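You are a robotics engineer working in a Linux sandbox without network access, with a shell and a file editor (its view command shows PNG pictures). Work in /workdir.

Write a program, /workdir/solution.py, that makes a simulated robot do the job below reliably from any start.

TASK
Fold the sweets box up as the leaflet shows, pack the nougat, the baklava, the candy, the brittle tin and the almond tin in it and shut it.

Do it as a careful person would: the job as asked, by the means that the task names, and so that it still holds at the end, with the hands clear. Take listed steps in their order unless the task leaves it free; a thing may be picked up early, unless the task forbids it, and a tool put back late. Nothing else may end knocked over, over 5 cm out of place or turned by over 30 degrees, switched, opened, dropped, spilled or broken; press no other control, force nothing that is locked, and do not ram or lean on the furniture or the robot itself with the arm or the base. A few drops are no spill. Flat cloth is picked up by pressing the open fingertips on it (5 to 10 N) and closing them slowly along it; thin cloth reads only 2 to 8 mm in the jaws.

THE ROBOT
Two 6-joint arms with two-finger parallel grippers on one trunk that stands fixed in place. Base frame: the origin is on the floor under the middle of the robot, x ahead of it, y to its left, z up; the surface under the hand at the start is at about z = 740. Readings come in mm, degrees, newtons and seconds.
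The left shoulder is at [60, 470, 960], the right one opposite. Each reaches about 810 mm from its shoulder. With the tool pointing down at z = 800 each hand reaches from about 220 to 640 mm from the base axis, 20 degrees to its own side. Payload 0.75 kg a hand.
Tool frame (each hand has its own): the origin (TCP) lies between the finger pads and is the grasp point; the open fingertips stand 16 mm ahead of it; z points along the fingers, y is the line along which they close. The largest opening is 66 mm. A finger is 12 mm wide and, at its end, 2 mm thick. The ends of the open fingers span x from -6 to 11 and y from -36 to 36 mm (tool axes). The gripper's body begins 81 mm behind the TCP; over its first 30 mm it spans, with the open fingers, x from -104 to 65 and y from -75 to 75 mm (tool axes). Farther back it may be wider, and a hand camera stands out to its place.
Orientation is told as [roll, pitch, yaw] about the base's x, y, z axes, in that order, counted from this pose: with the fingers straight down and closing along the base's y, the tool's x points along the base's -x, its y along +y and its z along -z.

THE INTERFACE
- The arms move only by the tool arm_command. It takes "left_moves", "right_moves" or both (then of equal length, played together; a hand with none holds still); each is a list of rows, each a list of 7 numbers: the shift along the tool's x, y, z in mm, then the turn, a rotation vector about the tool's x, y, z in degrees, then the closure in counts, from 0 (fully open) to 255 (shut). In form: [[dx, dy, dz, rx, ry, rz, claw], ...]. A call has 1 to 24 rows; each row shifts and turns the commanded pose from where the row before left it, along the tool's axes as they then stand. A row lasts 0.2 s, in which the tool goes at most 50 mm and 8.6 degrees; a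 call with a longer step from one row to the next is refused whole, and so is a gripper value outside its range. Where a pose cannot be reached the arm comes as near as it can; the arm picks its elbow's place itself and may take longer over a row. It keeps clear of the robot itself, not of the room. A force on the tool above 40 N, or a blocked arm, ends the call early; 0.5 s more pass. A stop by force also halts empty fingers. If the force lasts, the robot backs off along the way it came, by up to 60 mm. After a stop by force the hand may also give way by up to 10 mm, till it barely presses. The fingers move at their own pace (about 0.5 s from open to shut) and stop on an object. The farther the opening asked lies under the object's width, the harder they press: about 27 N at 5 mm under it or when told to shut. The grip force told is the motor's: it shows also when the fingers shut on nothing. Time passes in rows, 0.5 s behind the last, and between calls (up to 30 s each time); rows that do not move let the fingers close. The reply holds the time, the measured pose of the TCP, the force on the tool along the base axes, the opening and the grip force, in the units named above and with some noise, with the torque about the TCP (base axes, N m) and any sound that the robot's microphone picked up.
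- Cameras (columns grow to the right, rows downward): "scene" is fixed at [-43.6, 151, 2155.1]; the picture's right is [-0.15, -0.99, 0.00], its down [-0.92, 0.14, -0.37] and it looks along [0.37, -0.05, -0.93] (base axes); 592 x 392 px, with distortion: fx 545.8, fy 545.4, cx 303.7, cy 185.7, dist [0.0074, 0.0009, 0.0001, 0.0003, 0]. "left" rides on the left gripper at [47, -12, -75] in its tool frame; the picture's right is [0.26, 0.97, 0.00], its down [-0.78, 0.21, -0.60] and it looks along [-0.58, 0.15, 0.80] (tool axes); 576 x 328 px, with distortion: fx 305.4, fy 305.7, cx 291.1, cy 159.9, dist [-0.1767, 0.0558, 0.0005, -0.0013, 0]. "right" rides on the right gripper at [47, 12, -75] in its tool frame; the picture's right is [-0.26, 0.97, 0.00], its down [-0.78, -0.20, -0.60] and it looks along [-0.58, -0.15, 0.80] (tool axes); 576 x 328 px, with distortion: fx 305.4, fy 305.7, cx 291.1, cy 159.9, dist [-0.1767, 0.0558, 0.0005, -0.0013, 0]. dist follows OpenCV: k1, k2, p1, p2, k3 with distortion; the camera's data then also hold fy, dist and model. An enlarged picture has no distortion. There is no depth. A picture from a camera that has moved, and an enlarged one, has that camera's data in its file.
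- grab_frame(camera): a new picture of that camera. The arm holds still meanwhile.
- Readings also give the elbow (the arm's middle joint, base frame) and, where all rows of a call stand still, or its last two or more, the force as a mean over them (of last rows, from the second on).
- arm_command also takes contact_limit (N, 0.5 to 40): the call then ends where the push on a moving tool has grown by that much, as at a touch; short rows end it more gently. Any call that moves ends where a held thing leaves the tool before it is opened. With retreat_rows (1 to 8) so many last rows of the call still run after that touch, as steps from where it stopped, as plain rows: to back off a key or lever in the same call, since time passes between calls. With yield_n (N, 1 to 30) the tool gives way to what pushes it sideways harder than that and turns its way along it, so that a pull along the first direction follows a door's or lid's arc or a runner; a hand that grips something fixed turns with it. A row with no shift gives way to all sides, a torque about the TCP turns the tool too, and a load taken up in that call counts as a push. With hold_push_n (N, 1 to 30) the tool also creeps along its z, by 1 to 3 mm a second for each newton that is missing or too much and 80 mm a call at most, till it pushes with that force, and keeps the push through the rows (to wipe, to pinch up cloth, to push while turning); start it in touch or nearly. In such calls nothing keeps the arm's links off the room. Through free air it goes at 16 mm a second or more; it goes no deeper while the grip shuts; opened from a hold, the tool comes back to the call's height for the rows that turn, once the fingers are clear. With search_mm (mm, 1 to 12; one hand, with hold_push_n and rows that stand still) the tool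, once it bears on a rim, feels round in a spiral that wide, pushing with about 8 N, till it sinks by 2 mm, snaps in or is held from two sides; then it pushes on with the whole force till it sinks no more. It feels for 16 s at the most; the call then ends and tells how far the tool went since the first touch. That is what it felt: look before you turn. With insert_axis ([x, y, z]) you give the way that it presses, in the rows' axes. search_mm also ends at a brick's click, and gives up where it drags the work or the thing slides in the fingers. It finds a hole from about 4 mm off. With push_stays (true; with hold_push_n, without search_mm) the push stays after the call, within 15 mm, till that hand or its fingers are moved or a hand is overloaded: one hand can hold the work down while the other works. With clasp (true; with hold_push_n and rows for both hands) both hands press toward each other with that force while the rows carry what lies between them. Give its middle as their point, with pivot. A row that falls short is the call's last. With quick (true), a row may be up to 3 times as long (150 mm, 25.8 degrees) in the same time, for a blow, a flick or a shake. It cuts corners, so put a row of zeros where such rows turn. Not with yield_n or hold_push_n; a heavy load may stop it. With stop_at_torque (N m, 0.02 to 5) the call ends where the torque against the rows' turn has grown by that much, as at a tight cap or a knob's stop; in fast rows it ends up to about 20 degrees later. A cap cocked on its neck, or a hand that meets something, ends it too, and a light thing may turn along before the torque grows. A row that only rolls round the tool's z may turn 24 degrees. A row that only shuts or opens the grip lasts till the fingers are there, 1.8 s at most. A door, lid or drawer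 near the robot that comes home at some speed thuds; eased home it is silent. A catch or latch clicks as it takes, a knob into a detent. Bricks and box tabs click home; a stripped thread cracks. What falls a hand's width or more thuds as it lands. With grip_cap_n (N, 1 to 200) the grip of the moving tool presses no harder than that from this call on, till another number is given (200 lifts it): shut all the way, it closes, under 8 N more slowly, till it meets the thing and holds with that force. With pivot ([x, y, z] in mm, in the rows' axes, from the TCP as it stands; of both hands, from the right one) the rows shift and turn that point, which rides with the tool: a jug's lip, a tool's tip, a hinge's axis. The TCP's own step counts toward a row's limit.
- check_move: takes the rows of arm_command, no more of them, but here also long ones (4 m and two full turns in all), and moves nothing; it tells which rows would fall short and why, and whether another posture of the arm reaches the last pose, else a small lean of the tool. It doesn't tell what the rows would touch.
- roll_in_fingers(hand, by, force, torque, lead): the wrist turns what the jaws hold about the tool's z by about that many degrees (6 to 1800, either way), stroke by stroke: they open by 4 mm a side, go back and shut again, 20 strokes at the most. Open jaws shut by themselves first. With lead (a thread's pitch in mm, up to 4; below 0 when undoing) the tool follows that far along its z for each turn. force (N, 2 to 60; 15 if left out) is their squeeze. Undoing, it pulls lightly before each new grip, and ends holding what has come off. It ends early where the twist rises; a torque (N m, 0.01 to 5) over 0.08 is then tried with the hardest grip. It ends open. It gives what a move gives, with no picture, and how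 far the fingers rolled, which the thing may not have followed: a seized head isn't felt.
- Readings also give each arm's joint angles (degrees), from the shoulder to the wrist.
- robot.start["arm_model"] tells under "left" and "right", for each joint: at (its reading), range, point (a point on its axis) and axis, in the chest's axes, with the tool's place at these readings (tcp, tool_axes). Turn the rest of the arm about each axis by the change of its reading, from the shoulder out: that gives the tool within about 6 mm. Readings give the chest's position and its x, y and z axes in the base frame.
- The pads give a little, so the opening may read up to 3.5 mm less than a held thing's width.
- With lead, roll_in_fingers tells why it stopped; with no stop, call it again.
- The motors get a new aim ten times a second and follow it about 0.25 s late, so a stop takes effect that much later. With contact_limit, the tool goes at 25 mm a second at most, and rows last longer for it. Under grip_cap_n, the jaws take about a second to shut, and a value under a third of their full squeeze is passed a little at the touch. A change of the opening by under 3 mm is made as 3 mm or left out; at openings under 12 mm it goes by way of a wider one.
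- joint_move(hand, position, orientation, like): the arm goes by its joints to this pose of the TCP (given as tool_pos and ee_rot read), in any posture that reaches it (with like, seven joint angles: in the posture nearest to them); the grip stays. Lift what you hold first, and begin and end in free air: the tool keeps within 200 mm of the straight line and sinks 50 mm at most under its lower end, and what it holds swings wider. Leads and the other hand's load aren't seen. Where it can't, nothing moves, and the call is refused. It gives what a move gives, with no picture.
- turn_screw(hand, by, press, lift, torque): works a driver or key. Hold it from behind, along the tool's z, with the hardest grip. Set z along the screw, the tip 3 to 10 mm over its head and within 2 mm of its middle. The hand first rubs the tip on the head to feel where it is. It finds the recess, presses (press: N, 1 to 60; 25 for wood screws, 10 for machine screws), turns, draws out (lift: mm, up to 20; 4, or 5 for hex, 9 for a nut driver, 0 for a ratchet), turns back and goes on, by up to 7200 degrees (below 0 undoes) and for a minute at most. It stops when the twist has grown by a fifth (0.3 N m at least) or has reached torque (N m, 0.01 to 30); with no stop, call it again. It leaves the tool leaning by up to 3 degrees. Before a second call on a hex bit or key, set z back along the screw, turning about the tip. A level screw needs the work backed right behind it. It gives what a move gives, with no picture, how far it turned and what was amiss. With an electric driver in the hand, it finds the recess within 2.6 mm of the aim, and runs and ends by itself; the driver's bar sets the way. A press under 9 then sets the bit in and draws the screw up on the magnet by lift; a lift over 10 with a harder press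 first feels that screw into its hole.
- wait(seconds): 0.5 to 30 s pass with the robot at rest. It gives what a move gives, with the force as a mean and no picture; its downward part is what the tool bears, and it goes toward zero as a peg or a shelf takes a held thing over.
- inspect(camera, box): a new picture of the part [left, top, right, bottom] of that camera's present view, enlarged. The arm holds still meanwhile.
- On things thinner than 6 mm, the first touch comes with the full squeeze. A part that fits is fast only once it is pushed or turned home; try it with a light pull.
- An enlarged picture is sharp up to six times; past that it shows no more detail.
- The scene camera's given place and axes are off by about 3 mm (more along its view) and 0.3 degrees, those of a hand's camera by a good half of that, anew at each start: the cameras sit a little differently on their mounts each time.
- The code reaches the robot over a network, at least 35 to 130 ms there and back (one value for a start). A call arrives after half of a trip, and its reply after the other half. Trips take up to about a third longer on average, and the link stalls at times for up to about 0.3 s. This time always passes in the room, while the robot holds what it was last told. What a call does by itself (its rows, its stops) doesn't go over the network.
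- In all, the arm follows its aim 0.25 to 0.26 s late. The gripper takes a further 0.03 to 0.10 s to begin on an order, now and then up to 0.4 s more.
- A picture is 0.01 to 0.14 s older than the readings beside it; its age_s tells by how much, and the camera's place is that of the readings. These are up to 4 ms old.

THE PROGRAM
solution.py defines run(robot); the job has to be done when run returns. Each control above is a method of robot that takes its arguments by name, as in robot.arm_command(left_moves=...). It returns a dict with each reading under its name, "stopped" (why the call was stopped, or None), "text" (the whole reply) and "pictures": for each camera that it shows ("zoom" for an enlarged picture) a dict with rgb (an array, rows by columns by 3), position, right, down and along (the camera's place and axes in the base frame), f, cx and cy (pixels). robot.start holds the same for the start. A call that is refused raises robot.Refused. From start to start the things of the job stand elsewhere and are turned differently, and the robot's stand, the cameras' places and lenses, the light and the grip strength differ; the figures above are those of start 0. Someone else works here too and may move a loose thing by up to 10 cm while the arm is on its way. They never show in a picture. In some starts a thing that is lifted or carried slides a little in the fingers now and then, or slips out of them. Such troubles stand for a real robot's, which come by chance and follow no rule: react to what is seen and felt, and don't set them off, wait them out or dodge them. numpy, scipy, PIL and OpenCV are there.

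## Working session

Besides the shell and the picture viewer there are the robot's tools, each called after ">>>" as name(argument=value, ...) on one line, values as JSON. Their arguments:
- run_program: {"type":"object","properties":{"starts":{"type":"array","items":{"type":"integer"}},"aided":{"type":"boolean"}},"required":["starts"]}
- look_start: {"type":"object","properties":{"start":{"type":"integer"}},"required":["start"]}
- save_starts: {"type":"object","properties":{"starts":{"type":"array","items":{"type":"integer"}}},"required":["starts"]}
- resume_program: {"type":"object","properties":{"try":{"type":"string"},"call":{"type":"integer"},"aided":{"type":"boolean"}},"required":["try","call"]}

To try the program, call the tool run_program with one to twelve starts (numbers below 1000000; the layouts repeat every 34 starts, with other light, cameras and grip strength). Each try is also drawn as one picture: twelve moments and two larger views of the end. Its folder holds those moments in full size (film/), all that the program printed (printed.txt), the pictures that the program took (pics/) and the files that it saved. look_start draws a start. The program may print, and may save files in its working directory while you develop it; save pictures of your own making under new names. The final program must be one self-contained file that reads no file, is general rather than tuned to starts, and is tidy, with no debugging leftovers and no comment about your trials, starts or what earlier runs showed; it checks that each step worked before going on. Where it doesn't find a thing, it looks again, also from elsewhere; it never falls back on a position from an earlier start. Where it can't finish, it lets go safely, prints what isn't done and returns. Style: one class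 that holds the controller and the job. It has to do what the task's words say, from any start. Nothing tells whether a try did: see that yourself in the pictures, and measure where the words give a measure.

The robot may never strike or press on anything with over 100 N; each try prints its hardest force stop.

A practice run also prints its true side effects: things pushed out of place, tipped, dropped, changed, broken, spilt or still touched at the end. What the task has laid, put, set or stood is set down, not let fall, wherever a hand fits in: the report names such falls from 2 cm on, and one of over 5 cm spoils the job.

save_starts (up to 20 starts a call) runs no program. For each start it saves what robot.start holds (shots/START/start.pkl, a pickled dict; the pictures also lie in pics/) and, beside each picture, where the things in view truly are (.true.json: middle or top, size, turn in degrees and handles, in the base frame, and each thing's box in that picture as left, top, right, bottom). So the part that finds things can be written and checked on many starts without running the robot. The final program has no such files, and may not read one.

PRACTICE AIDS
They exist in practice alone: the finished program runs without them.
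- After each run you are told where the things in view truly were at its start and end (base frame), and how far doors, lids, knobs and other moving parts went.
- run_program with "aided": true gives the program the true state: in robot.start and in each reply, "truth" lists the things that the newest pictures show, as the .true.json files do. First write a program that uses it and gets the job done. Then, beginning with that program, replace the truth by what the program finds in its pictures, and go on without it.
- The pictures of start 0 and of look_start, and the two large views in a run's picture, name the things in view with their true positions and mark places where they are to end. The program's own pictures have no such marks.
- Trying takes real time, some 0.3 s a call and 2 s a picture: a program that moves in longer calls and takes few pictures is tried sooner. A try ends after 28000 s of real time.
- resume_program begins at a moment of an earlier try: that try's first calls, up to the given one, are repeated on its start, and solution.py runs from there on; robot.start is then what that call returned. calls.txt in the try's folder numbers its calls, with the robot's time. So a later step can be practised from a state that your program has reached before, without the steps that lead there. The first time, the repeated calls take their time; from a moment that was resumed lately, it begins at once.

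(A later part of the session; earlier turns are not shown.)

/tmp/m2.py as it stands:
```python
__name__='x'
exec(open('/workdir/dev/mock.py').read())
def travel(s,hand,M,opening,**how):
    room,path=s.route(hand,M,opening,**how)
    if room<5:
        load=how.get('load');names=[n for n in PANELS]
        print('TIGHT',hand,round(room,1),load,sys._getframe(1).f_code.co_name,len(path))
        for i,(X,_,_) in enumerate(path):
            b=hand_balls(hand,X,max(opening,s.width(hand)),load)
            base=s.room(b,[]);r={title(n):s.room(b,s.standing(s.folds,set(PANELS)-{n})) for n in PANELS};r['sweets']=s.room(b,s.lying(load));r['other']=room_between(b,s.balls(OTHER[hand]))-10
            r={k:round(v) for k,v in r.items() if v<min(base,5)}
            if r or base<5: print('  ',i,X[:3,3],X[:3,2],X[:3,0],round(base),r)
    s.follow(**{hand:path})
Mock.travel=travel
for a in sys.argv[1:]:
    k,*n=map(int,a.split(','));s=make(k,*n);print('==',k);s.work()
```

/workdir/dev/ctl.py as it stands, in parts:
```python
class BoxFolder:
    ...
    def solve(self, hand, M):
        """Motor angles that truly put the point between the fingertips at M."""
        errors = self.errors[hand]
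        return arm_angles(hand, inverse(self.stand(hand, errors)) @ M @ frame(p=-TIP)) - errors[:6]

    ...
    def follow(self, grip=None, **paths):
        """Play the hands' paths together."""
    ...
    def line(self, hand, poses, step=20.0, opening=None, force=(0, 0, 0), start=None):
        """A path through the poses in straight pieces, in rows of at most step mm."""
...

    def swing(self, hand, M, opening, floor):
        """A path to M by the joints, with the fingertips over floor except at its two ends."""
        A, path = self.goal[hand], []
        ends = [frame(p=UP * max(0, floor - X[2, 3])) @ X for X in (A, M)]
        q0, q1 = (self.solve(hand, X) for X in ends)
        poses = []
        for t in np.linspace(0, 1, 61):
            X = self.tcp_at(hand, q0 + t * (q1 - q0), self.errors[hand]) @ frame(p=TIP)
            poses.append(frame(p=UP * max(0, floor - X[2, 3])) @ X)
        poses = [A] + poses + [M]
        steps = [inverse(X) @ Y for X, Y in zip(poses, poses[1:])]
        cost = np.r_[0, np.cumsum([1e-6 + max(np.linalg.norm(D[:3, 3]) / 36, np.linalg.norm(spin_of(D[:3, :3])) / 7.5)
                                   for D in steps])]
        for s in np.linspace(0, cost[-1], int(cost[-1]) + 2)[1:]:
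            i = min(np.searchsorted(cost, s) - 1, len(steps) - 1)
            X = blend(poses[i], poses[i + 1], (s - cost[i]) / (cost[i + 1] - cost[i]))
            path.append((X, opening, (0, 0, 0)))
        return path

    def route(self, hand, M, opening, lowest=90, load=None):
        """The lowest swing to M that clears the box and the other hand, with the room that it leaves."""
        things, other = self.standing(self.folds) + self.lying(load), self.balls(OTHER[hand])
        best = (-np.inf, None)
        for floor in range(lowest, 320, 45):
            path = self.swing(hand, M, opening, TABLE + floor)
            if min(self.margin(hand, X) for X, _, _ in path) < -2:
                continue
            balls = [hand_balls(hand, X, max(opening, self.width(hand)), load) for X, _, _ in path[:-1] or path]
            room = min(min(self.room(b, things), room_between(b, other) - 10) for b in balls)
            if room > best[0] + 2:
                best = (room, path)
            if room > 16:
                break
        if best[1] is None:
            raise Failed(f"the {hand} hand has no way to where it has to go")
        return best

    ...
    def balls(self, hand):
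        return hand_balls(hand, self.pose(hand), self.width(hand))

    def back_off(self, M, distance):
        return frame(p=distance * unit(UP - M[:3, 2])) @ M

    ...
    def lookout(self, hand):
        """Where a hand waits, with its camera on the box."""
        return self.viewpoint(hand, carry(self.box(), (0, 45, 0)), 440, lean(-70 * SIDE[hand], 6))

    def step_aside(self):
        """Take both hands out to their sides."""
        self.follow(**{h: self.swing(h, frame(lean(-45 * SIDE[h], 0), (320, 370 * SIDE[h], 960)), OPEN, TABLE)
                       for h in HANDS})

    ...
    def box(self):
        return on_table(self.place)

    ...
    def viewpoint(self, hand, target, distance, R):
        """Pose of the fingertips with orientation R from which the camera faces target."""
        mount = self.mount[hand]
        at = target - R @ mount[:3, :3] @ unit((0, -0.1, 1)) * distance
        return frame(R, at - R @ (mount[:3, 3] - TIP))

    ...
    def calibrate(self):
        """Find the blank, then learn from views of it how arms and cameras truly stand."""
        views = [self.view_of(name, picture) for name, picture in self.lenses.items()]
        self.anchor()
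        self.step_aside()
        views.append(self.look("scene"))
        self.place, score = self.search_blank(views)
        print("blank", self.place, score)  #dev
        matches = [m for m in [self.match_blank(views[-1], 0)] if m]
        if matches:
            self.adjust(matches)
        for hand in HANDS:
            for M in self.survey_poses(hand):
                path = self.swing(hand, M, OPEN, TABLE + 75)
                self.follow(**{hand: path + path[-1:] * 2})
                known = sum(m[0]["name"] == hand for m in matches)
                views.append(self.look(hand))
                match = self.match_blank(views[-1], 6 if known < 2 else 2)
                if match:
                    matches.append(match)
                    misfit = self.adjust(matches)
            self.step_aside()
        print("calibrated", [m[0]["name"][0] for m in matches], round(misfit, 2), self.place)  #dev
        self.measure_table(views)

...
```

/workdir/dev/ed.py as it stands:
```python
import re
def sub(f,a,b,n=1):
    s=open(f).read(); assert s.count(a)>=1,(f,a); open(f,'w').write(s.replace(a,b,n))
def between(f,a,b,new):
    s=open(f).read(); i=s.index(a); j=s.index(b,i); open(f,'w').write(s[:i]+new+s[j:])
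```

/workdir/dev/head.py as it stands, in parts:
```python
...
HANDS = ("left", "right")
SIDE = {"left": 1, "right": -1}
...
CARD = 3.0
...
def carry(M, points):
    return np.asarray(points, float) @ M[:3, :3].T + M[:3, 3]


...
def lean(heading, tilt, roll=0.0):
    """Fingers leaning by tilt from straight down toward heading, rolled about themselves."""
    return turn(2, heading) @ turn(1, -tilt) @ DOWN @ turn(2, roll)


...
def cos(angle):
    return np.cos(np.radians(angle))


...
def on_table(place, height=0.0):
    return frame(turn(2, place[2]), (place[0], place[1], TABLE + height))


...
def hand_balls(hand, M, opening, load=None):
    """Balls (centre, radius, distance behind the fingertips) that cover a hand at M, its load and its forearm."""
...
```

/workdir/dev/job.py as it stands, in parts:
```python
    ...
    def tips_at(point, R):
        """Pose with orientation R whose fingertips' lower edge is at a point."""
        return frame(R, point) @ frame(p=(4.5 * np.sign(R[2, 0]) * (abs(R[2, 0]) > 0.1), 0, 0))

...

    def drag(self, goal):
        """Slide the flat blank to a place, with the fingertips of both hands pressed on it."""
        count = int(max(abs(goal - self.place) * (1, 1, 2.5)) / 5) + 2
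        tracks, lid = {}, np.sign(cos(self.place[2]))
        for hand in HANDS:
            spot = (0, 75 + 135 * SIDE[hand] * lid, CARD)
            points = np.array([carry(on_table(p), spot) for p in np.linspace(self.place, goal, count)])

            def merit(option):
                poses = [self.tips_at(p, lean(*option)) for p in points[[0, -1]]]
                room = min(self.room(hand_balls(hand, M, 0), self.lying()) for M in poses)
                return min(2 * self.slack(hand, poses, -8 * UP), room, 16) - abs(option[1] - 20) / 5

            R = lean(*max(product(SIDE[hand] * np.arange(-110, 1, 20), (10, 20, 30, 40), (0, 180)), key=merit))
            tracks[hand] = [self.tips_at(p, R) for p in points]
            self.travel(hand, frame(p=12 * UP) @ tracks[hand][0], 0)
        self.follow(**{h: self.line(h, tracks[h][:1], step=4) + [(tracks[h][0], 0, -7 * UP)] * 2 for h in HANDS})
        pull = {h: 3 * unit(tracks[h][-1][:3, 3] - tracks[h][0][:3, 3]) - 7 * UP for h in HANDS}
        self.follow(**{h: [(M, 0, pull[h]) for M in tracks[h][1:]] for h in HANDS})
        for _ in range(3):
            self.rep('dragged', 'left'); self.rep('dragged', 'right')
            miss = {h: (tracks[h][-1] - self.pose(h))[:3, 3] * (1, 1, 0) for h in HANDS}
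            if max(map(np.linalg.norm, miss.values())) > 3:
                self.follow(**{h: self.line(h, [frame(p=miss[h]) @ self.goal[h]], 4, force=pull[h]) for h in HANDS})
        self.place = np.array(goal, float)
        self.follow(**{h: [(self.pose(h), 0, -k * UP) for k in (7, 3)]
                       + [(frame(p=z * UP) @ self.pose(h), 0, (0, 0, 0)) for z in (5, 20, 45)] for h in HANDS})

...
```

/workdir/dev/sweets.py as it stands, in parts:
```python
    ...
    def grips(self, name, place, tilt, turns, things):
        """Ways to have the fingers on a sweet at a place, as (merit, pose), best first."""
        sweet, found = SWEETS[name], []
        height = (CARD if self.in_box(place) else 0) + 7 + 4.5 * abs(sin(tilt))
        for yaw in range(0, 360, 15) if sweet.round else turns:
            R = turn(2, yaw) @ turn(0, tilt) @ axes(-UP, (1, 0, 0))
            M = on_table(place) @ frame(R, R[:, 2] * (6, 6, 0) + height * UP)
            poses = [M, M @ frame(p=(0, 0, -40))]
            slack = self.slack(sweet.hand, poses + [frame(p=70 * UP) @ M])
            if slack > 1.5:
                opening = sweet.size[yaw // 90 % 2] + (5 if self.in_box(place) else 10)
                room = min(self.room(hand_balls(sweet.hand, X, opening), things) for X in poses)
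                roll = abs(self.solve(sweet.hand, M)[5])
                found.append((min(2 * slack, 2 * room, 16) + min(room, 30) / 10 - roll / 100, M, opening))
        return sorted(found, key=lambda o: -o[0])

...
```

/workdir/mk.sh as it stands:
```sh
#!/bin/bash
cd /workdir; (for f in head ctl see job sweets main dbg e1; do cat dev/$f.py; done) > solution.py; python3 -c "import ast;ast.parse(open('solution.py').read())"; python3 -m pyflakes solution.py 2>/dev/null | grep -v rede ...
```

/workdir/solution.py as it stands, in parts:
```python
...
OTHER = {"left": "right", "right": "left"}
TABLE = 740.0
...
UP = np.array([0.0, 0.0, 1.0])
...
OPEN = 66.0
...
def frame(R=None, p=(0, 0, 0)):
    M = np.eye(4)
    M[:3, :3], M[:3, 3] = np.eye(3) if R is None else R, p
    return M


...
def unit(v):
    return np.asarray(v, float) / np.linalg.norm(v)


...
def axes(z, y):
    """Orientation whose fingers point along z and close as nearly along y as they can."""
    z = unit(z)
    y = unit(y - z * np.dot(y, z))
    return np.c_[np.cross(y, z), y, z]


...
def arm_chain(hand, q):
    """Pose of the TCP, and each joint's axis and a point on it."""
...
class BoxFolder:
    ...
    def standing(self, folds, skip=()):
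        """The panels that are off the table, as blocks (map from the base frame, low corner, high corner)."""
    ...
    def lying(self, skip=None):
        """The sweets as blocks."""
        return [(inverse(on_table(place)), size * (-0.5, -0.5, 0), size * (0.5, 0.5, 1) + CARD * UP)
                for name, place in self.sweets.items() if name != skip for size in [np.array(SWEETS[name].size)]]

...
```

```bash
cd /workdir && cat > /tmp/p2.py <<'EOF'
exec(open('/workdir/dev/ed.py').read())
C='/workdir/dev/ctl.py'
sub(C,'''    def swing(self, hand, M, opening, floor):
        """A path to M by the joints, with the fingertips over floor except at its two ends."""
        A, path = self.goal[hand], []
''','''    def swing(self, hand, M, opening, height, start=None):
        """A path to M by the joints, with the fingertips at a height over the table except at its two ends."""
        A, path, floor = self.goal[hand] if start is None else start, [], TABLE + height
''')
between(C,'    def route(','            if min(self.margin','''    def ways(self, hand, M, opening, lowest):
        """Paths to M: straight swings at rising heights, then detours by an upright pose nearer the trunk."""
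        for height in range(lowest, 320, 45):
            yield self.swing(hand, M, opening, height)
        q0, q1 = self.solve(hand, self.goal[hand]), self.solve(hand, M)
        for height, x, t in product((240, 170, 290), (420, 340), (1, 0.5, 0)):
            X = arm_chain(hand, q0 + t * (q1 - q0))[0]
            via = frame(axes(-UP, X[:3, 1]), (x, X[1, 3], TABLE + height))
            yield (self.swing(hand, via, opening, height if t == 1 else lowest)
                   + self.swing(hand, M, opening, height if t == 0 else lowest, via))

    def route(self, hand, M, opening, lowest=90, load=None):
        """The first way to M that clears the box and the other hand, with the room that it leaves."""
        things, other = self.standing(self.folds) + self.lying(load), self.balls(OTHER[hand])
        best, enough = (-np.inf, None), 16
        for path in self.ways(hand, M, opening, lowest):
''')
sub(C,'''            if room > 16:
                break
''','''            enough -= 0.5
            if best[0] > enough:
                break
''')
sub(C,'''        return frame(p=distance * unit(UP - M[:3, 2])) @ M''','''        shift = distance * unit(UP - M[:3, 2])
        shift[0] = max(shift[0], min(0, 300 - M[0, 3]))
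        return frame(p=shift) @ M''')
sub(C,'960)), OPEN, TABLE)','960)), OPEN, 0)')
sub(C,'OPEN, TABLE + 75)','OPEN, 75)')
sub('/workdir/dev/sweets.py','poses = [M, M @ frame(p=(0, 0, -40))]','poses = [M, M @ frame(p=(0, 0, -30)), M @ frame(p=(0, 0, -65))]')
sub('/workdir/dev/sweets.py','poses + [frame(p=70 * UP) @ M]','poses + [frame(p=22 * UP) @ M]')
EOF
python3 /tmp/p2.py; ./mk.sh; grep -n "swing(" solution.py; timeout 900 python3 /tmp/m2.py 14 11 0 18 2>&1 | grep -v "^plan\|^pinch"| cut -c1-200
```

```text
416:    def swing(self, hand, M, opening, height, start=None):
438:            yield self.swing(hand, M, opening, height)
443:            yield (self.swing(hand, via, opening, height if t == 1 else lowest)
444:                   + self.swing(hand, M, opening, height if t == 0 else lowest, via))
493:        self.follow(**{h: self.swing(h, frame(lean(-45 * SIDE[h], 0), (320, 370 * SIDE[h], 960)), OPEN, 0)
698:                path = self.swing(hand, M, OPEN, 75)
== 14
transfer brittle tin 21.0 [ 0.  0. -1.] [ 0.  0. -1.]
presser 11.6 [ 0.4  0.4 -0.8]
transfer baklava 12.0 [ 0.3 -0.1 -1. ] [ 0.   0.3 -1. ]
transfer nougat 15.6 [ 0.  0. -1.] [ 0.  0. -1.]
transfer candy 13.5 [ 0.  0. -1.] [ 0.  0. -1.]
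transfer brittle tin 6.4 [ 0.3 -0.3 -0.9] [-0.1  0.4 -0.9]
transfer almond tin 10.6 [ 0.1  0.2 -1. ] [-0.   0.2 -1. ]
The box is folded, packed and shut.
== 11
transfer almond tin 21.0 [ 0.  0. -1.] [ 0.  0. -1.]
presser 11.6 [ 0.4 -0.4 -0.8]
transfer baklava 7.2 [ 0.3  0.3 -0.9] [ 0.  -0.4 -0.9]
transfer nougat 11.7 [-0.2 -0.2 -1. ] [ 0.  -0.3 -1. ]
transfer candy 13.5 [ 0.4  0.  -0.9] [ 0.  -0.4 -0.9]
transfer candy 12.3 [ 0.  0. -1.] [ 0.  0. -1.]
transfer brittle tin 6.8 [ 0.3  0.3 -0.9] [ 0.4 -0.1 -0.9]
transfer almond tin 14.5 [ 0.1 -0.1 -1. ] [ 0.1  0.1 -1. ]
The box is folded, packed and shut.
== 0
transfer baklava 20.7 [ 0.  0. -1.] [ 0.  0. -1.]
presser 11.6 [ 0.4 -0.4 -0.8]
transfer baklava 5.3 [-0.  -0.4 -0.9] [-0.  -0.4 -0.9]
transfer nougat 8.1 [-0.2  0.2 -1. ] [ 0.  -0.3 -1. ]
transfer candy 12.2 [ 0.2 -0.1 -1. ] [ 0.  -0.2 -1. ]
transfer brittle tin 15.1 [-0.2 -0.  -1. ] [ 0.1 -0.2 -1. ]
transfer almond tin 14.5 [ 0.2  0.  -1. ] [ 0.1  0.1 -1. ]
The box is folded, packed and shut.
== 18
transfer nougat 19.2 [-0.1 -0.1 -1. ] [-0.2  0.  -1. ]
TIGHT left -15.0 None stand_by 11
   8 [236.7 199.7 976.3] [ 0. -0. -1.] [-0.6  0.8 -0. ] -4 {}
   9 [210.2 187.6 996. ] [ 0.  -0.1 -1. ] [-0.5  0.9 -0.1] -15 {}
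   10 [ 182.4  179.3 1015.7] [ 0.  -0.1 -1. ] [-0.3  0.9 -0.1] -33 {}
TIGHT right -15.0 None stand_by 17
   14 [ 250.1 -154.2 1015.4] [ 0.   0.1 -1. ] [-0.3 -0.9 -0.1] 3 {}
   15 [ 215.7 -161.9 1017. ] [ 0.   0.1 -1. ] [-0.3 -0.9 -0.1] -15 {}
   16 [ 182.3 -173.5 1016.3] [ 0.   0.1 -1. ] [-0.3 -0.9 -0.1] -33 {}
transfer candy 20.7 [ 0.  0. -1.] [ 0.  0. -1.]
TIGHT left -15.0 None stand_by 13
   10 [244.3 185.8 985.7] [ 0.  -0.1 -1. ] [-0.5  0.8 -0.1] 0 {}
   11 [ 213.6  180.6 1000.8] [ 0.  -0.1 -1. ] [-0.4  0.9 -0.1] -15 {}
   12 [ 182.4  179.3 1015.7] [ 0.  -0.1 -1. ] [-0.3  0.9 -0.1] -33 {}
TIGHT right -15.0 None stand_by 8
   5 [ 232.1 -210.3 1002.5] [ 0.   0.1 -1. ] [-0.4 -0.9 -0.1] -15 {}
   6 [ 208.2 -190.6 1009.4] [ 0.   0.1 -1. ] [-0.4 -0.9 -0.1] -15 {}
   7 [ 182.3 -173.5 1016.3] [ 0.   0.1 -1. ] [-0.3 -0.9 -0.1] -33 {}
TIGHT right -15.0 None drag 18
   12 [ 224.1 -149.   852.4] [-0.1  0.3 -1. ] [-0.6  0.7  0.3] -3 {}
   13 [ 212.7 -138.5  844.8] [-0.1  0.3 -0.9] [-0.5  0.8  0.3] -15 {}
   14 [ 201.2 -129.1  837.1] [-0.1  0.3 -0.9] [-0.4  0.8  0.3] -15 {}
   15 [ 190.4 -121.2  827.3] [-0.1  0.3 -0.9] [-0.3  0.9  0.3] -15 {}
   16 [ 190.4 -121.2  791.9] [-0.1  0.3 -0.9] [-0.3  0.9  0.3] -15 {}
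   17 [ 190.4 -121.2  756.5] [-0.1  0.3 -0.9] [-0.3  0.9  0.3] -15 {}
presser 11.6 [ 0.4  0.4 -0.8]
transfer baklava 17.4 [ 0.1 -0.2 -1. ] [-0.2  0.  -1. ]
transfer baklava 16.5 [ 0.  0. -1.] [ 0.  0. -1.]
transfer nougat 15.6 [ 0.  0. -1.] [ 0.  0. -1.]
transfer candy 13.5 [ 0.  0. -1.] [ 0.  0. -1.]
transfer brittle tin 6.4 [-0.2  0.4 -0.9] [-0.1  0.4 -0.9]
transfer almond tin 10.6 [ 0.2 -0.  -1. ] [-0.   0.2 -1. ]
The box is folded, packed and shut.
```

```bash
cd /workdir && cat > /tmp/p2.py <<'EOF'
exec(open('/workdir/dev/ed.py').read())
C='/workdir/dev/ctl.py'
sub(C,'''        return self.viewpoint(hand, carry(self.box(), (0, 45, 0)), 440, lean(-70 * SIDE[hand], 6))''',
'''        target = np.maximum(carry(self.box(), (0, 45, 0)), (385, -np.inf, 0))
        return self.viewpoint(hand, target, 440, lean(-70 * SIDE[hand], 6))''')
J='/workdir/dev/job.py'
between(J,'    def drag(','        self.follow(**{h: self.line(h, tracks[h][:1]','''    def tow(self, hand, places):
        """Poses of a hand whose fingertips stay on one spot of the blank while it passes through the places."""
        def track(option, chosen=places):
            spot = (option[0], 75 + option[1] * SIDE[hand] * np.sign(cos(self.place[2])), CARD)
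            return [self.tips_at(carry(on_table(p), spot), lean(*option[2:])) for p in chosen]

        def merit(option):
            poses = track(option, places[[0, -1]])
            slack = self.slack(hand, poses, -8 * UP)
            room = min(self.room(hand_balls(hand, M, 0), self.lying()) for M in poses) if slack > 0 else -99
            return min(2 * slack, room, 16) - abs(option[3] - 20) / 5 - abs(option[0]) / 20 + option[1] / 15

        headings = SIDE[hand] * np.arange(-120, 1, 30)
        return track(max(product((-60, 0, 60), (100, 135), headings, (5, 20, 35), (0, 180)), key=merit))

    def drag(self, goal):
        """Slide the flat blank to a place, with the fingertips of both hands pressed on it."""
        places = np.linspace(self.place, goal, int(max(abs(goal - self.place) * (1, 1, 2.5)) / 5) + 2)
        tracks = {hand: self.tow(hand, places) for hand in HANDS}
        for hand in HANDS:
            self.travel(hand, frame(p=12 * UP) @ tracks[hand][0], 0)
''')
EOF
python3 /tmp/p2.py; ./mk.sh; timeout 900 python3 /tmp/m2.py 18 19 15 2>&1 | grep -v "^plan\|^pinch"| cut -c1-200
```

```text
== 18
transfer nougat 19.2 [-0.1 -0.1 -1. ] [-0.2  0.  -1. ]
transfer candy 20.7 [ 0.  0. -1.] [ 0.  0. -1.]
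presser 11.6 [ 0.4  0.4 -0.8]
transfer baklava 17.4 [ 0.1 -0.2 -1. ] [-0.2  0.  -1. ]
transfer baklava 16.5 [ 0.  0. -1.] [ 0.  0. -1.]
transfer nougat 15.6 [ 0.  0. -1.] [ 0.  0. -1.]
transfer candy 13.5 [ 0.  0. -1.] [ 0.  0. -1.]
transfer brittle tin 6.4 [-0.2  0.4 -0.9] [-0.1  0.4 -0.9]
transfer almond tin 10.6 [ 0.2 -0.  -1. ] [-0.   0.2 -1. ]
The box is folded, packed and shut.
== 19
transfer baklava 18.3 [ 0.  0. -1.] [ 0.  0. -1.]
transfer brittle tin 19.6 [-0.2 -0.  -1. ] [-0.2  0.  -1. ]
presser 11.6 [ 0.4  0.4 -0.8]
transfer baklava 16.5 [ 0.  0. -1.] [ 0.  0. -1.]
transfer nougat 13.3 [-0.1 -0.1 -1. ] [-0.   0.2 -1. ]
transfer candy 13.5 [ 0.  0. -1.] [ 0.  0. -1.]
transfer brittle tin 6.4 [ 0.1 -0.4 -0.9] [-0.1  0.4 -0.9]
transfer almond tin 10.6 [-0.  -0.2 -1. ] [-0.   0.2 -1. ]
The box is folded, packed and shut.
== 15
transfer brittle tin 20.9 [ 0.  0. -1.] [ 0.  0. -1.]
presser 11.6 [ 0.4  0.4 -0.8]
transfer baklava 16.5 [ 0.  0. -1.] [ 0.  0. -1.]
transfer nougat 11.7 [-0.1  0.1 -1. ] [-0.   0.2 -1. ]
transfer candy 13.5 [ 0.  0. -1.] [ 0.  0. -1.]
transfer brittle tin 6.4 [ 0.1  0.4 -0.9] [-0.1  0.4 -0.9]
transfer almond tin 10.6 [-0.  -0.2 -1. ] [-0.   0.2 -1. ]
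The box is folded, packed and shut.
```

>>> run_program(starts=[0,3,7,14,18,21], aided=true)

```text
start 0: the program ran to its end; ended at 583 s after 432 calls; force stops 0; side effects: none; picture: runs/050_start0/film.png
truly, at the start (base frame, mm): sweets box middle [482.0, -75.0, 741.0], turned 25.0 degrees; nougat middle [338.0, 371.0, 750.0], turned -142.0 degrees; sweets box inside top [481.0, -74.0, 743.0], turned 25.0 degrees; baklava middle [515.0, 290.0, 750.0], turned 128.0 degrees; candy middle [539.0, 509.0, 750.0], turned 62.0 degrees; brittle tin middle [419.0, -350.0, 750.0], turned 176.0 degrees; almond tin middle [504.0, -422.0, 750.0], turned 51.0 degrees; sweets box lid middle [391.0, 118.0, 741.0], turned to 0.0 degrees (shut 90.0, open 0.0); sweets box left lid wing middle [300.0, 78.0, 741.0], turned to 0.0 degrees (shut 90.0, open 0.0); sweets box lid flap middle [348.0, 207.0, 741.0], turned to 0.0 degrees (shut 90.0, open 0.0); sweets box right lid wing middle [479.0, 163.0, 741.0], turned to 0.0 degrees (shut 90.0, open 0.0); sweets box back wall middle [435.0, 24.0, 741.0], turned to -0.0 degrees (shut 90.0, open 0.0); sweets box left back ear middle [337.0, -24.0, 741.0], turned to 0.0 degrees (shut 90.0, open 0.0); sweets box left side middle [383.0, -122.0, 741.0], turned to 0.0 degrees (shut 90.0, open 0.0); sweets box right back ear middle [534.0, 70.0, 741.0], turned to 0.0 degrees (shut 90.0, open 0.0); sweets box left front ear middle [431.0, -221.0, 741.0], turned to -0.0 degrees (shut 90.0, open 0.0)
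truly, at the end (base frame, mm): sweets box middle [358.0, -44.0, 741.0], turned 1.0 degrees; nougat middle [338.0, 371.0, 750.0], turned -142.0 degrees; sweets box inside top [358.0, -43.0, 743.0], turned 1.0 degrees; baklava middle [515.0, 290.0, 750.0], turned 128.0 degrees; candy middle [539.0, 509.0, 750.0], turned 62.0 degrees; brittle tin middle [419.0, -350.0, 750.0], turned 176.0 degrees; almond tin middle [504.0, -422.0, 750.0], turned 51.0 degrees; sweets box left front ear middle [252.0, -155.0, 750.0], turned to 0.1 degrees (shut 90.0, open 0.0); sweets box left lid wing middle [257.0, 171.0, 742.0], turned to 0.2 degrees (shut 90.0, open 0.0); sweets box lid middle [356.0, 169.0, 742.0], turned to -0.0 degrees (shut 90.0, open 0.0); sweets box left back ear middle [250.0, 63.0, 750.0], turned to 0.1 degrees (shut 90.0, open 0.0); sweets box wall top middle [359.0, -182.0, 742.0], turned to -0.0 degrees (shut 90.0, open 0.0); sweets box front wall middle [359.0, -154.0, 742.0], turned to 0.2 degrees (shut 90.0, open 0.0); sweets box inner wall middle [360.0, -210.0, 742.0], turned to -0.0 degrees (shut 90.0, open 0.0); sweets box left side middle [250.0, -46.0, 750.0], turned to 20.7 degrees (shut 90.0, open 0.0); sweets box lid flap middle [355.0, 268.0, 742.0], turned to 0.2 degrees (shut 90.0, open 0.0)
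truly, parts that move: sweets box lid turns from 90 (shut) to 0 (open) degrees: 0 at the start, -0.2 to 0 on the way, -0 at the end; sweets box left lid wing turns from 90 (shut) to 0 (open) degrees: 0 at the start, 0 to 0.3 on the way, 0.2 at the end; sweets box lid flap turns from 90 (shut) to 0 (open) degrees: 0 at the start, 0 to 0.2 on the way, 0.2 at the end; sweets box right lid wing turns from 90 (shut) to 0 (open) degrees: 0 at the start, 0 to 0.2 on the way, 0.2 at the end; sweets box back wall turns from 90 (shut) to 0 (open) degrees: -0 at the start, -0 to 0.2 on the way, 0 at the end; sweets box left back ear turns from 90 (shut) to 0 (open) degrees: 0 at the start, 0 to 0.1 on the way, 0.1 at the end; sweets box left side turns from 90 (shut) to 0 (open) degrees: 0 at the start, 0 to 42.6 on the way, 20.7 at the end; sweets box right back ear turns from 90 (shut) to 0 (open) degrees: 0 at the start, -27.8 to 0.6 on the way, -12.6 at the end

start 3: the program ran to its end; ended at 442 s after 333 calls; force stops 0; side effects: none; picture: runs/050_start3/film.png
truly, at the start (base frame, mm): sweets box middle [423.0, -103.0, 741.0], turned 21.0 degrees; nougat middle [331.0, 434.0, 750.0], turned 170.0 degrees; sweets box inside top [422.0, -101.0, 743.0], turned 21.0 degrees; baklava middle [628.0, 374.0, 750.0], turned 176.0 degrees; candy middle [586.0, 287.0, 750.0], turned -53.0 degrees; brittle tin middle [580.0, -418.0, 750.0], turned 142.0 degrees; almond tin middle [492.0, -411.0, 750.0], turned 4.0 degrees; sweets box left front ear middle [360.0, -244.0, 741.0], turned to -0.0 degrees (shut 90.0, open 0.0); sweets box left side middle [321.0, -142.0, 741.0], turned to 0.0 degrees (shut 90.0, open 0.0); sweets box front wall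 middle [462.0, -205.0, 741.0], turned to -0.0 degrees (shut 90.0, open 0.0); sweets box wall top middle [472.0, -231.0, 741.0], turned to -0.0 degrees (shut 90.0, open 0.0); sweets box inner wall middle [482.0, -258.0, 741.0], turned to -0.0 degrees (shut 90.0, open 0.0); sweets box lid middle [347.0, 96.0, 741.0], turned to -0.0 degrees (shut 90.0, open 0.0); sweets box lid flap middle [311.0, 189.0, 741.0], turned to 0.0 degrees (shut 90.0, open 0.0); sweets box left back ear middle [282.0, -40.0, 741.0], turned to 0.0 degrees (shut 90.0, open 0.0); sweets box right lid wing middle [438.0, 135.0, 741.0], turned to 0.0 degrees (shut 90.0, open 0.0)
truly, at the end (base frame, mm): sweets box middle [366.0, -114.0, 741.0], turned -2.0 degrees; nougat middle [331.0, 434.0, 750.0], turned 170.0 degrees; sweets box inside top [366.0, -112.0, 743.0], turned -2.0 degrees; baklava middle [628.0, 374.0, 750.0], turned 176.0 degrees; candy middle [586.0, 287.0, 750.0], turned -53.0 degrees; brittle tin middle [580.0, -418.0, 750.0], turned 142.0 degrees; almond tin middle [492.0, -411.0, 750.0], turned 4.0 degrees; sweets box left front ear middle [254.0, -220.0, 750.0], turned to 0.0 degrees (shut 90.0, open 0.0); sweets box left lid wing middle [274.0, 106.0, 742.0], turned to 0.2 degrees (shut 90.0, open 0.0); sweets box left back ear middle [262.0, -1.0, 750.0], turned to 0.2 degrees (shut 90.0, open 0.0); sweets box wall top middle [361.0, -251.0, 742.0], turned to -0.0 degrees (shut 90.0, open 0.0); sweets box front wall middle [362.0, -223.0, 742.0], turned to 0.0 degrees (shut 90.0, open 0.0); sweets box inner wall middle [360.0, -279.0, 742.0], turned to -0.0 degrees (shut 90.0, open 0.0); sweets box lid middle [373.0, 100.0, 741.0], turned to -0.0 degrees (shut 90.0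, open 0.0); sweets box left side middle [258.0, -110.0, 750.0], turned to 19.6 degrees (shut 90.0, open 0.0); sweets box lid flap middle [377.0, 199.0, 742.0], turned to 0.2 degrees (shut 90.0, open 0.0)
truly, parts that move: sweets box left front ear turns from 90 (shut) to 0 (open) degrees: -0 at the start, -0 to -0 on the way, 0 at the end; sweets box left side turns from 90 (shut) to 0 (open) degrees: 0 at the start, 0 to 42.5 on the way, 19.6 at the end; sweets box front wall turns from 90 (shut) to 0 (open) degrees: -0 at the start, -0 to 0.2 on the way, 0 at the end; sweets box wall top turns from 90 (shut) to 0 (open) degrees: -0 at the start, -0 to -0 on the way, -0 at the end; sweets box inner wall turns from 90 (shut) to 0 (open) degrees: -0 at the start, -0 to -0 on the way, -0 at the end; sweets box lid turns from 90 (shut) to 0 (open) degrees: -0 at the start, -0.1 to -0 on the way, -0 at the end; sweets box lid flap turns from 90 (shut) to 0 (open) degrees: 0 at the start, 0 to 0.2 on the way, 0.2 at the end; sweets box left back ear turns from 90 (shut) to 0 (open) degrees: 0 at the start, 0 to 0.2 on the way, 0.2 at the end

start 7: the program ran to its end; ended at 602 s after 454 calls; force stops 1, the hardest at 40 N; side effects: none; picture: runs/050_start7/film.png
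truly, at the start (base frame, mm): sweets box middle [457.0, -113.0, 741.0], turned 36.0 degrees; nougat middle [585.0, 304.0, 750.0], turned 9.0 degrees; sweets box inside top [456.0, -111.0, 743.0], turned 36.0 degrees; baklava middle [565.0, 401.0, 750.0], turned 62.0 degrees; candy middle [440.0, 248.0, 750.0], turned 5.0 degrees; brittle tin middle [571.0, -394.0, 750.0], turned -145.0 degrees; almond tin middle [340.0, -349.0, 750.0], turned -32.0 degrees; sweets box left back ear middle [305.0, -89.0, 741.0], turned to 0.0 degrees (shut 90.0, open 0.0); sweets box left side middle [369.0, -177.0, 741.0], turned to 0.0 degrees (shut 90.0, open 0.0); sweets box back wall middle [392.0, -24.0, 741.0], turned to -0.0 degrees (shut 90.0, open 0.0); sweets box lid flap middle [272.0, 140.0, 741.0], turned to 0.0 degrees (shut 90.0, open 0.0); sweets box lid middle [331.0, 60.0, 741.0], turned to -0.0 degrees (shut 90.0, open 0.0); sweets box left lid wing middle [249.0, 4.0, 741.0], turned to 0.0 degrees (shut 90.0, open 0.0); sweets box right lid wing middle [409.0, 121.0, 741.0], turned to 0.0 degrees (shut 90.0, open 0.0); sweets box left front ear middle [434.0, -266.0, 741.0], turned to -0.0 degrees (shut 90.0, open 0.0); sweets box front wall middle [522.0, -201.0, 741.0], turned to -0.0 degrees (shut 90.0, open 0.0)
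truly, at the end (base frame, mm): sweets box middle [390.0, -76.0, 741.0], turned 2.0 degrees; nougat middle [585.0, 304.0, 750.0], turned 9.0 degrees; sweets box inside top [390.0, -74.0, 743.0], turned 2.0 degrees; baklava middle [565.0, 401.0, 750.0], turned 62.0 degrees; candy middle [449.0, 349.0, 750.0], turned 0.0 degrees; brittle tin middle [571.0, -394.0, 750.0], turned -145.0 degrees; almond tin middle [340.0, -349.0, 750.0], turned -32.0 degrees; sweets box left front ear middle [333.0, -160.0, 771.0], turned to 88.0 degrees (shut 90.0, open 0.0); sweets box left lid wing middle [285.0, 137.0, 742.0], turned to 0.2 degrees (shut 90.0, open 0.0); sweets box left back ear middle [296.0, 30.0, 766.0], turned to -4.3 degrees (shut 90.0, open 0.0); sweets box left side middle [301.0, -79.0, 766.0], turned to 80.3 degrees (shut 90.0, open 0.0); sweets box inner wall middle [394.0, -240.0, 750.0], turned to 19.8 degrees (shut 90.0, open 0.0); sweets box lid middle [383.0, 137.0, 742.0], turned to -0.0 degrees (shut 90.0, open 0.0); sweets box wall top middle [393.0, -214.0, 742.0], turned to -0.5 degrees (shut 90.0, open 0.0); sweets box front wall middle [393.0, -185.0, 742.0], turned to 0.1 degrees (shut 90.0, open 0.0); sweets box right front ear middle [451.0, -159.0, 771.0], turned to 82.3 degrees (shut 90.0, open 0.0)
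truly, parts that move: sweets box left back ear turns from 90 (shut) to 0 (open) degrees: 0 at the start, -16.3 to 0.3 on the way, -4.3 at the end; sweets box left side turns from 90 (shut) to 0 (open) degrees: 0 at the start, 0 to 142 on the way, 80.3 at the end; sweets box back wall turns from 90 (shut) to 0 (open) degrees: -0 at the start, -0 to 0.2 on the way, 0 at the end; sweets box lid flap turns from 90 (shut) to 0 (open) degrees: 0 at the start, 0 to 0.2 on the way, 0.1 at the end; sweets box lid turns from 90 (shut) to 0 (open) degrees: -0 at the start, -0.1 to -0 on the way, -0 at the end; sweets box left lid wing turns from 90 (shut) to 0 (open) degrees: 0 at the start, 0 to 0.2 on the way, 0.2 at the end; sweets box right lid wing turns from 90 (shut) to 0 (open) degrees: 0 at the start, 0 to 0.4 on the way, 0.3 at the end; sweets box left front ear turns from 90 (shut) to 0 (open) degrees: -0 at the start, -16.3 to 149 on the way, 88 at the end

start 14: the program ran to its end; ended at 506 s after 316 calls; force stops 0; side effects: none; picture: runs/050_start14/film.png
truly, at the start (base frame, mm): sweets box middle [405.0, 50.0, 741.0], turned 173.0 degrees; nougat middle [522.0, 362.0, 750.0], turned 110.0 degrees; sweets box inside top [405.0, 48.0, 743.0], turned 173.0 degrees; baklava middle [693.0, 388.0, 750.0], turned -102.0 degrees; candy middle [303.0, 342.0, 750.0], turned 28.0 degrees; brittle tin middle [460.0, -336.0, 750.0], turned -134.0 degrees; almond tin middle [566.0, -322.0, 750.0], turned -179.0 degrees; sweets box right back ear middle [283.0, -45.0, 741.0], turned to 0.0 degrees (shut 90.0, open 0.0); sweets box right lid wing middle [280.0, -153.0, 741.0], turned to 0.0 degrees (shut 90.0, open 0.0); sweets box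 right front ear middle [310.0, 172.0, 741.0], turned to -0.0 degrees (shut 90.0, open 0.0); sweets box back wall middle [391.0, -59.0, 741.0], turned to -0.0 degrees (shut 90.0, open 0.0); sweets box lid middle [379.0, -162.0, 741.0], turned to 0.0 degrees (shut 90.0, open 0.0); sweets box front wall middle [418.0, 158.0, 741.0], turned to -0.0 degrees (shut 90.0, open 0.0); sweets box wall top middle [422.0, 186.0, 741.0], turned to -0.0 degrees (shut 90.0, open 0.0); sweets box right side middle [296.0, 63.0, 741.0], turned to 0.0 degrees (shut 90.0, open 0.0); sweets box inner wall middle [425.0, 214.0, 741.0], turned to 0.0 degrees (shut 90.0, open 0.0)
truly, at the end (base frame, mm): sweets box middle [394.0, 73.0, 741.0], turned 180.0 degrees; nougat middle [522.0, 362.0, 750.0], turned 110.0 degrees; sweets box inside top [394.0, 71.0, 743.0], turned 180.0 degrees; baklava middle [693.0, 388.0, 750.0], turned -102.0 degrees; candy middle [303.0, 342.0, 750.0], turned 28.0 degrees; brittle tin middle [448.0, -374.0, 750.0], turned -135.0 degrees; almond tin middle [566.0, -322.0, 750.0], turned -179.0 degrees; sweets box right front ear middle [304.0, 183.0, 766.0], turned to -9.9 degrees (shut 90.0, open 0.0); sweets box right back ear middle [303.0, -34.0, 766.0], turned to -9.9 degrees (shut 90.0, open 0.0); sweets box right lid wing middle [294.0, -143.0, 742.0], turned to 0.2 degrees (shut 90.0, open 0.0); sweets box right side middle [308.0, 74.0, 767.0], turned to 85.5 degrees (shut 90.0, open 0.0); sweets box wall top middle [395.0, 211.0, 742.0], turned to -0.0 degrees (shut 90.0, open 0.0); sweets box front wall middle [395.0, 182.0, 742.0], turned to 0.1 degrees (shut 90.0, open 0.0); sweets box inner wall middle [396.0, 239.0, 742.0], turned to -0.0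 degrees (shut 90.0, open 0.0); sweets box lid middle [393.0, -140.0, 741.0], turned to -0.0 degrees (shut 90.0, open 0.0); sweets box lid flap middle [392.0, -240.0, 742.0], turned to 0.1 degrees (shut 90.0, open 0.0)
truly, parts that move: sweets box right back ear turns from 90 (shut) to 0 (open) degrees: 0 at the start, -23.3 to 0.2 on the way, -9.9 at the end; sweets box right lid wing turns from 90 (shut) to 0 (open) degrees: 0 at the start, 0 to 0.2 on the way, 0.2 at the end; sweets box right front ear turns from 90 (shut) to 0 (open) degrees: -0 at the start, -23.3 to -0 on the way, -9.9 at the end; sweets box back wall turns from 90 (shut) to 0 (open) degrees: -0 at the start, -0 to 0.2 on the way, 0 at the end; sweets box lid turns from 90 (shut) to 0 (open) degrees: 0 at the start, -0.2 to 0 on the way, -0 at the end; sweets box front wall turns from 90 (shut) to 0 (open) degrees: -0 at the start, -0 to 0.4 on the way, 0.1 at the end; sweets box wall top turns from 90 (shut) to 0 (open) degrees: -0 at the start, -0 to -0 on the way, -0 at the end; sweets box right side turns from 90 (shut) to 0 (open) degrees: 0 at the start, 0 to 144.6 on the way, 85.5 at the end

start 18: the program ran to its end; ended at 385 s after 246 calls; force stops 1, the hardest at 40 N; side effects: none; picture: runs/050_start18/film.png
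truly, at the start (base frame, mm): sweets box middle [324.0, 38.0, 741.0], turned 141.0 degrees; nougat middle [288.0, 317.0, 750.0], turned 46.0 degrees; sweets box inside top [323.0, 36.0, 743.0], turned 141.0 degrees; baklava middle [639.0, 360.0, 750.0], turned 114.0 degrees; candy middle [442.0, 332.0, 750.0], turned 8.0 degrees; brittle tin middle [257.0, -348.0, 750.0], turned 90.0 degrees; almond tin middle [534.0, -456.0, 750.0], turned 179.0 degrees; sweets box left back ear middle [341.0, -115.0, 741.0], turned to 0.0 degrees (shut 90.0, open 0.0); sweets box left lid wing middle [265.0, -193.0, 741.0], turned to 0.0 degrees (shut 90.0, open 0.0); sweets box back wall middle [255.0, -48.0, 741.0], turned to -0.0 degrees (shut 90.0, open 0.0); sweets box left side middle [409.0, -31.0, 741.0], turned to -0.0 degrees (shut 90.0, open 0.0); sweets box lid middle [190.0, -129.0, 741.0], turned to -0.0 degrees (shut 90.0, open 0.0); sweets box right front ear middle [307.0, 192.0, 741.0], turned to -0.0 degrees (shut 90.0, open 0.0); sweets box inner wall middle [427.0, 167.0, 741.0], turned to -0.0 degrees (shut 90.0, open 0.0); sweets box right back ear middle [171.0, 21.0, 741.0], turned to 0.0 degrees (shut 90.0, open 0.0); sweets box wall top middle [410.0, 145.0, 741.0], turned to -0.0 degrees (shut 90.0, open 0.0)
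truly, at the end (base frame, mm): sweets box middle [356.0, 39.0, 741.0], turned 178.0 degrees; nougat middle [372.0, 400.0, 750.0], turned 0.0 degrees; sweets box inside top [356.0, 38.0, 743.0], turned 178.0 degrees; baklava middle [639.0, 360.0, 750.0], turned 114.0 degrees; candy middle [472.0, 349.0, 750.0], turned 0.0 degrees; brittle tin middle [257.0, -348.0, 750.0], turned 90.0 degrees; almond tin middle [534.0, -456.0, 750.0], turned 179.0 degrees; sweets box right front ear middle [253.0, 153.0, 750.0], turned to 0.2 degrees (shut 90.0, open 0.0); sweets box right lid wing middle [249.0, -173.0, 742.0], turned to 0.3 degrees (shut 90.0, open 0.0); sweets box lid middle [348.0, -174.0, 741.0], turned to -0.0 degrees (shut 90.0, open 0.0); sweets box wall top middle [361.0, 177.0, 742.0], turned to -0.0 degrees (shut 90.0, open 0.0); sweets box front wall middle [360.0, 149.0, 742.0], turned to 0.2 degrees (shut 90.0, open 0.0); sweets box inner wall middle [362.0, 205.0, 742.0], turned to -0.0 degrees (shut 90.0, open 0.0); sweets box right back ear middle [244.0, -65.0, 750.0], turned to 0.4 degrees (shut 90.0, open 0.0); sweets box right side middle [248.0, 44.0, 750.0], turned to 20.1 degrees (shut 90.0, open 0.0); sweets box lid flap middle [344.0, -273.0, 742.0], turned to 0.1 degrees (shut 90.0, open 0.0)
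truly, parts that move: sweets box left back ear turns from 90 (shut) to 0 (open) degrees: 0 at the start, 0 to 0.3 on the way, 0.3 at the end; sweets box left lid wing turns from 90 (shut) to 0 (open) degrees: 0 at the start, -0.1 to 0.2 on the way, 0.2 at the end; sweets box back wall turns from 90 (shut) to 0 (open) degrees: -0 at the start, -0 to 0.2 on the way, 0 at the end; sweets box left side turns from 90 (shut) to 0 (open) degrees: -0 at the start, -0 to 0.4 on the way, 0.4 at the end; sweets box lid turns from 90 (shut) to 0 (open) degrees: -0 at the start, -0 to -0 on the way, -0 at the end; sweets box right front ear turns from 90 (shut) to 0 (open) degrees: -0 at the start, -0 to 0.3 on the way, 0.2 at the end; sweets box inner wall turns from 90 (shut) to 0 (open) degrees: -0 at the start, -0 to -0 on the way, -0 at the end; sweets box right back ear turns from 90 (shut) to 0 (open) degrees: 0 at the start, 0 to 0.4 on the way, 0.4 at the end

start 21: the program ran to its end; ended at 436 s after 300 calls; force stops 0; side effects: none; picture: runs/050_start21/film.png
truly, at the start (base frame, mm): sweets box middle [454.0, -133.0, 741.0], turned -3.0 degrees; nougat middle [440.0, 313.0, 750.0], turned -135.0 degrees; sweets box inside top [454.0, -131.0, 743.0], turned -3.0 degrees; baklava middle [630.0, 279.0, 750.0], turned -169.0 degrees; candy middle [294.0, 417.0, 750.0], turned 72.0 degrees; brittle tin middle [577.0, -354.0, 750.0], turned 4.0 degrees; almond tin middle [510.0, -441.0, 750.0], turned -147.0 degrees; sweets box left lid wing middle [365.0, 88.0, 741.0], turned to 0.0 degrees (shut 90.0, open 0.0); sweets box lid middle [464.0, 80.0, 741.0], turned to 0.0 degrees (shut 90.0, open 0.0); sweets box lid flap middle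 [468.0, 180.0, 741.0], turned to 0.0 degrees (shut 90.0, open 0.0); sweets box left back ear middle [350.0, -19.0, 741.0], turned to 0.0 degrees (shut 90.0, open 0.0); sweets box left front ear middle [340.0, -237.0, 741.0], turned to -0.0 degrees (shut 90.0, open 0.0); sweets box left side middle [345.0, -128.0, 741.0], turned to 0.0 degrees (shut 90.0, open 0.0); sweets box front wall middle [449.0, -242.0, 741.0], turned to -0.0 degrees (shut 90.0, open 0.0); sweets box wall top middle [447.0, -270.0, 741.0], turned to -0.0 degrees (shut 90.0, open 0.0); sweets box back wall middle [459.0, -23.0, 741.0], turned to -0.0 degrees (shut 90.0, open 0.0)
truly, at the end (base frame, mm): sweets box middle [380.0, -83.0, 742.0], turned 3.0 degrees; nougat middle [420.0, 454.0, 750.0], turned 180.0 degrees; sweets box inside top [379.0, -81.0, 743.0], turned 3.0 degrees; baklava middle [630.0, 279.0, 750.0], turned -169.0 degrees; candy middle [294.0, 417.0, 750.0], turned 72.0 degrees; brittle tin middle [452.0, -522.0, 750.0], turned -1.0 degrees; almond tin middle [510.0, -441.0, 750.0], turned -147.0 degrees; sweets box left front ear middle [276.0, -198.0, 742.0], turned to 0.1 degrees (shut 90.0, open 0.0); sweets box left lid wing middle [271.0, 129.0, 742.0], turned to 0.2 degrees (shut 90.0, open 0.0); sweets box lid middle [370.0, 130.0, 741.0], turned to 0.0 degrees (shut 90.0, open 0.0); sweets box front wall middle [385.0, -192.0, 742.0], turned to 0.3 degrees (shut 90.0, open 0.0); sweets box wall top middle [386.0, -220.0, 742.0], turned to -0.0 degrees (shut 90.0, open 0.0); sweets box left side middle [270.0, -88.0, 742.0], turned to 0.1 degrees (shut 90.0, open 0.0); sweets box left back ear middle [266.0, 21.0, 742.0], turned to 0.1 degrees (shut 90.0, open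 0.0); sweets box inner wall middle [387.0, -248.0, 742.0], turned to -0.0 degrees (shut 90.0, open 0.0); sweets box lid flap middle [365.0, 230.0, 742.0], turned to 0.2 degrees (shut 90.0, open 0.0)
truly, parts that move: sweets box left lid wing turns from 90 (shut) to 0 (open) degrees: 0 at the start, 0 to 0.3 on the way, 0.2 at the end; sweets box lid turns from 90 (shut) to 0 (open) degrees: 0 at the start, -0.1 to 0 on the way, 0 at the end; sweets box lid flap turns from 90 (shut) to 0 (open) degrees: 0 at the start, 0 to 0.2 on the way, 0.2 at the end; sweets box left back ear turns from 90 (shut) to 0 (open) degrees: 0 at the start, 0 to 0.1 on the way, 0.1 at the end; sweets box left front ear turns from 90 (shut) to 0 (open) degrees: -0 at the start, -0 to 0.1 on the way, 0.1 at the end; sweets box left side turns from 90 (shut) to 0 (open) degrees: 0 at the start, 0 to 0.1 on the way, 0.1 at the end; sweets box front wall turns from 90 (shut) to 0 (open) degrees: -0 at the start, -0 to 0.4 on the way, 0.3 at the end; sweets box wall top turns from 90 (shut) to 0 (open) degrees: -0 at the start, -0 to -0 on the way, -0 at the end
```

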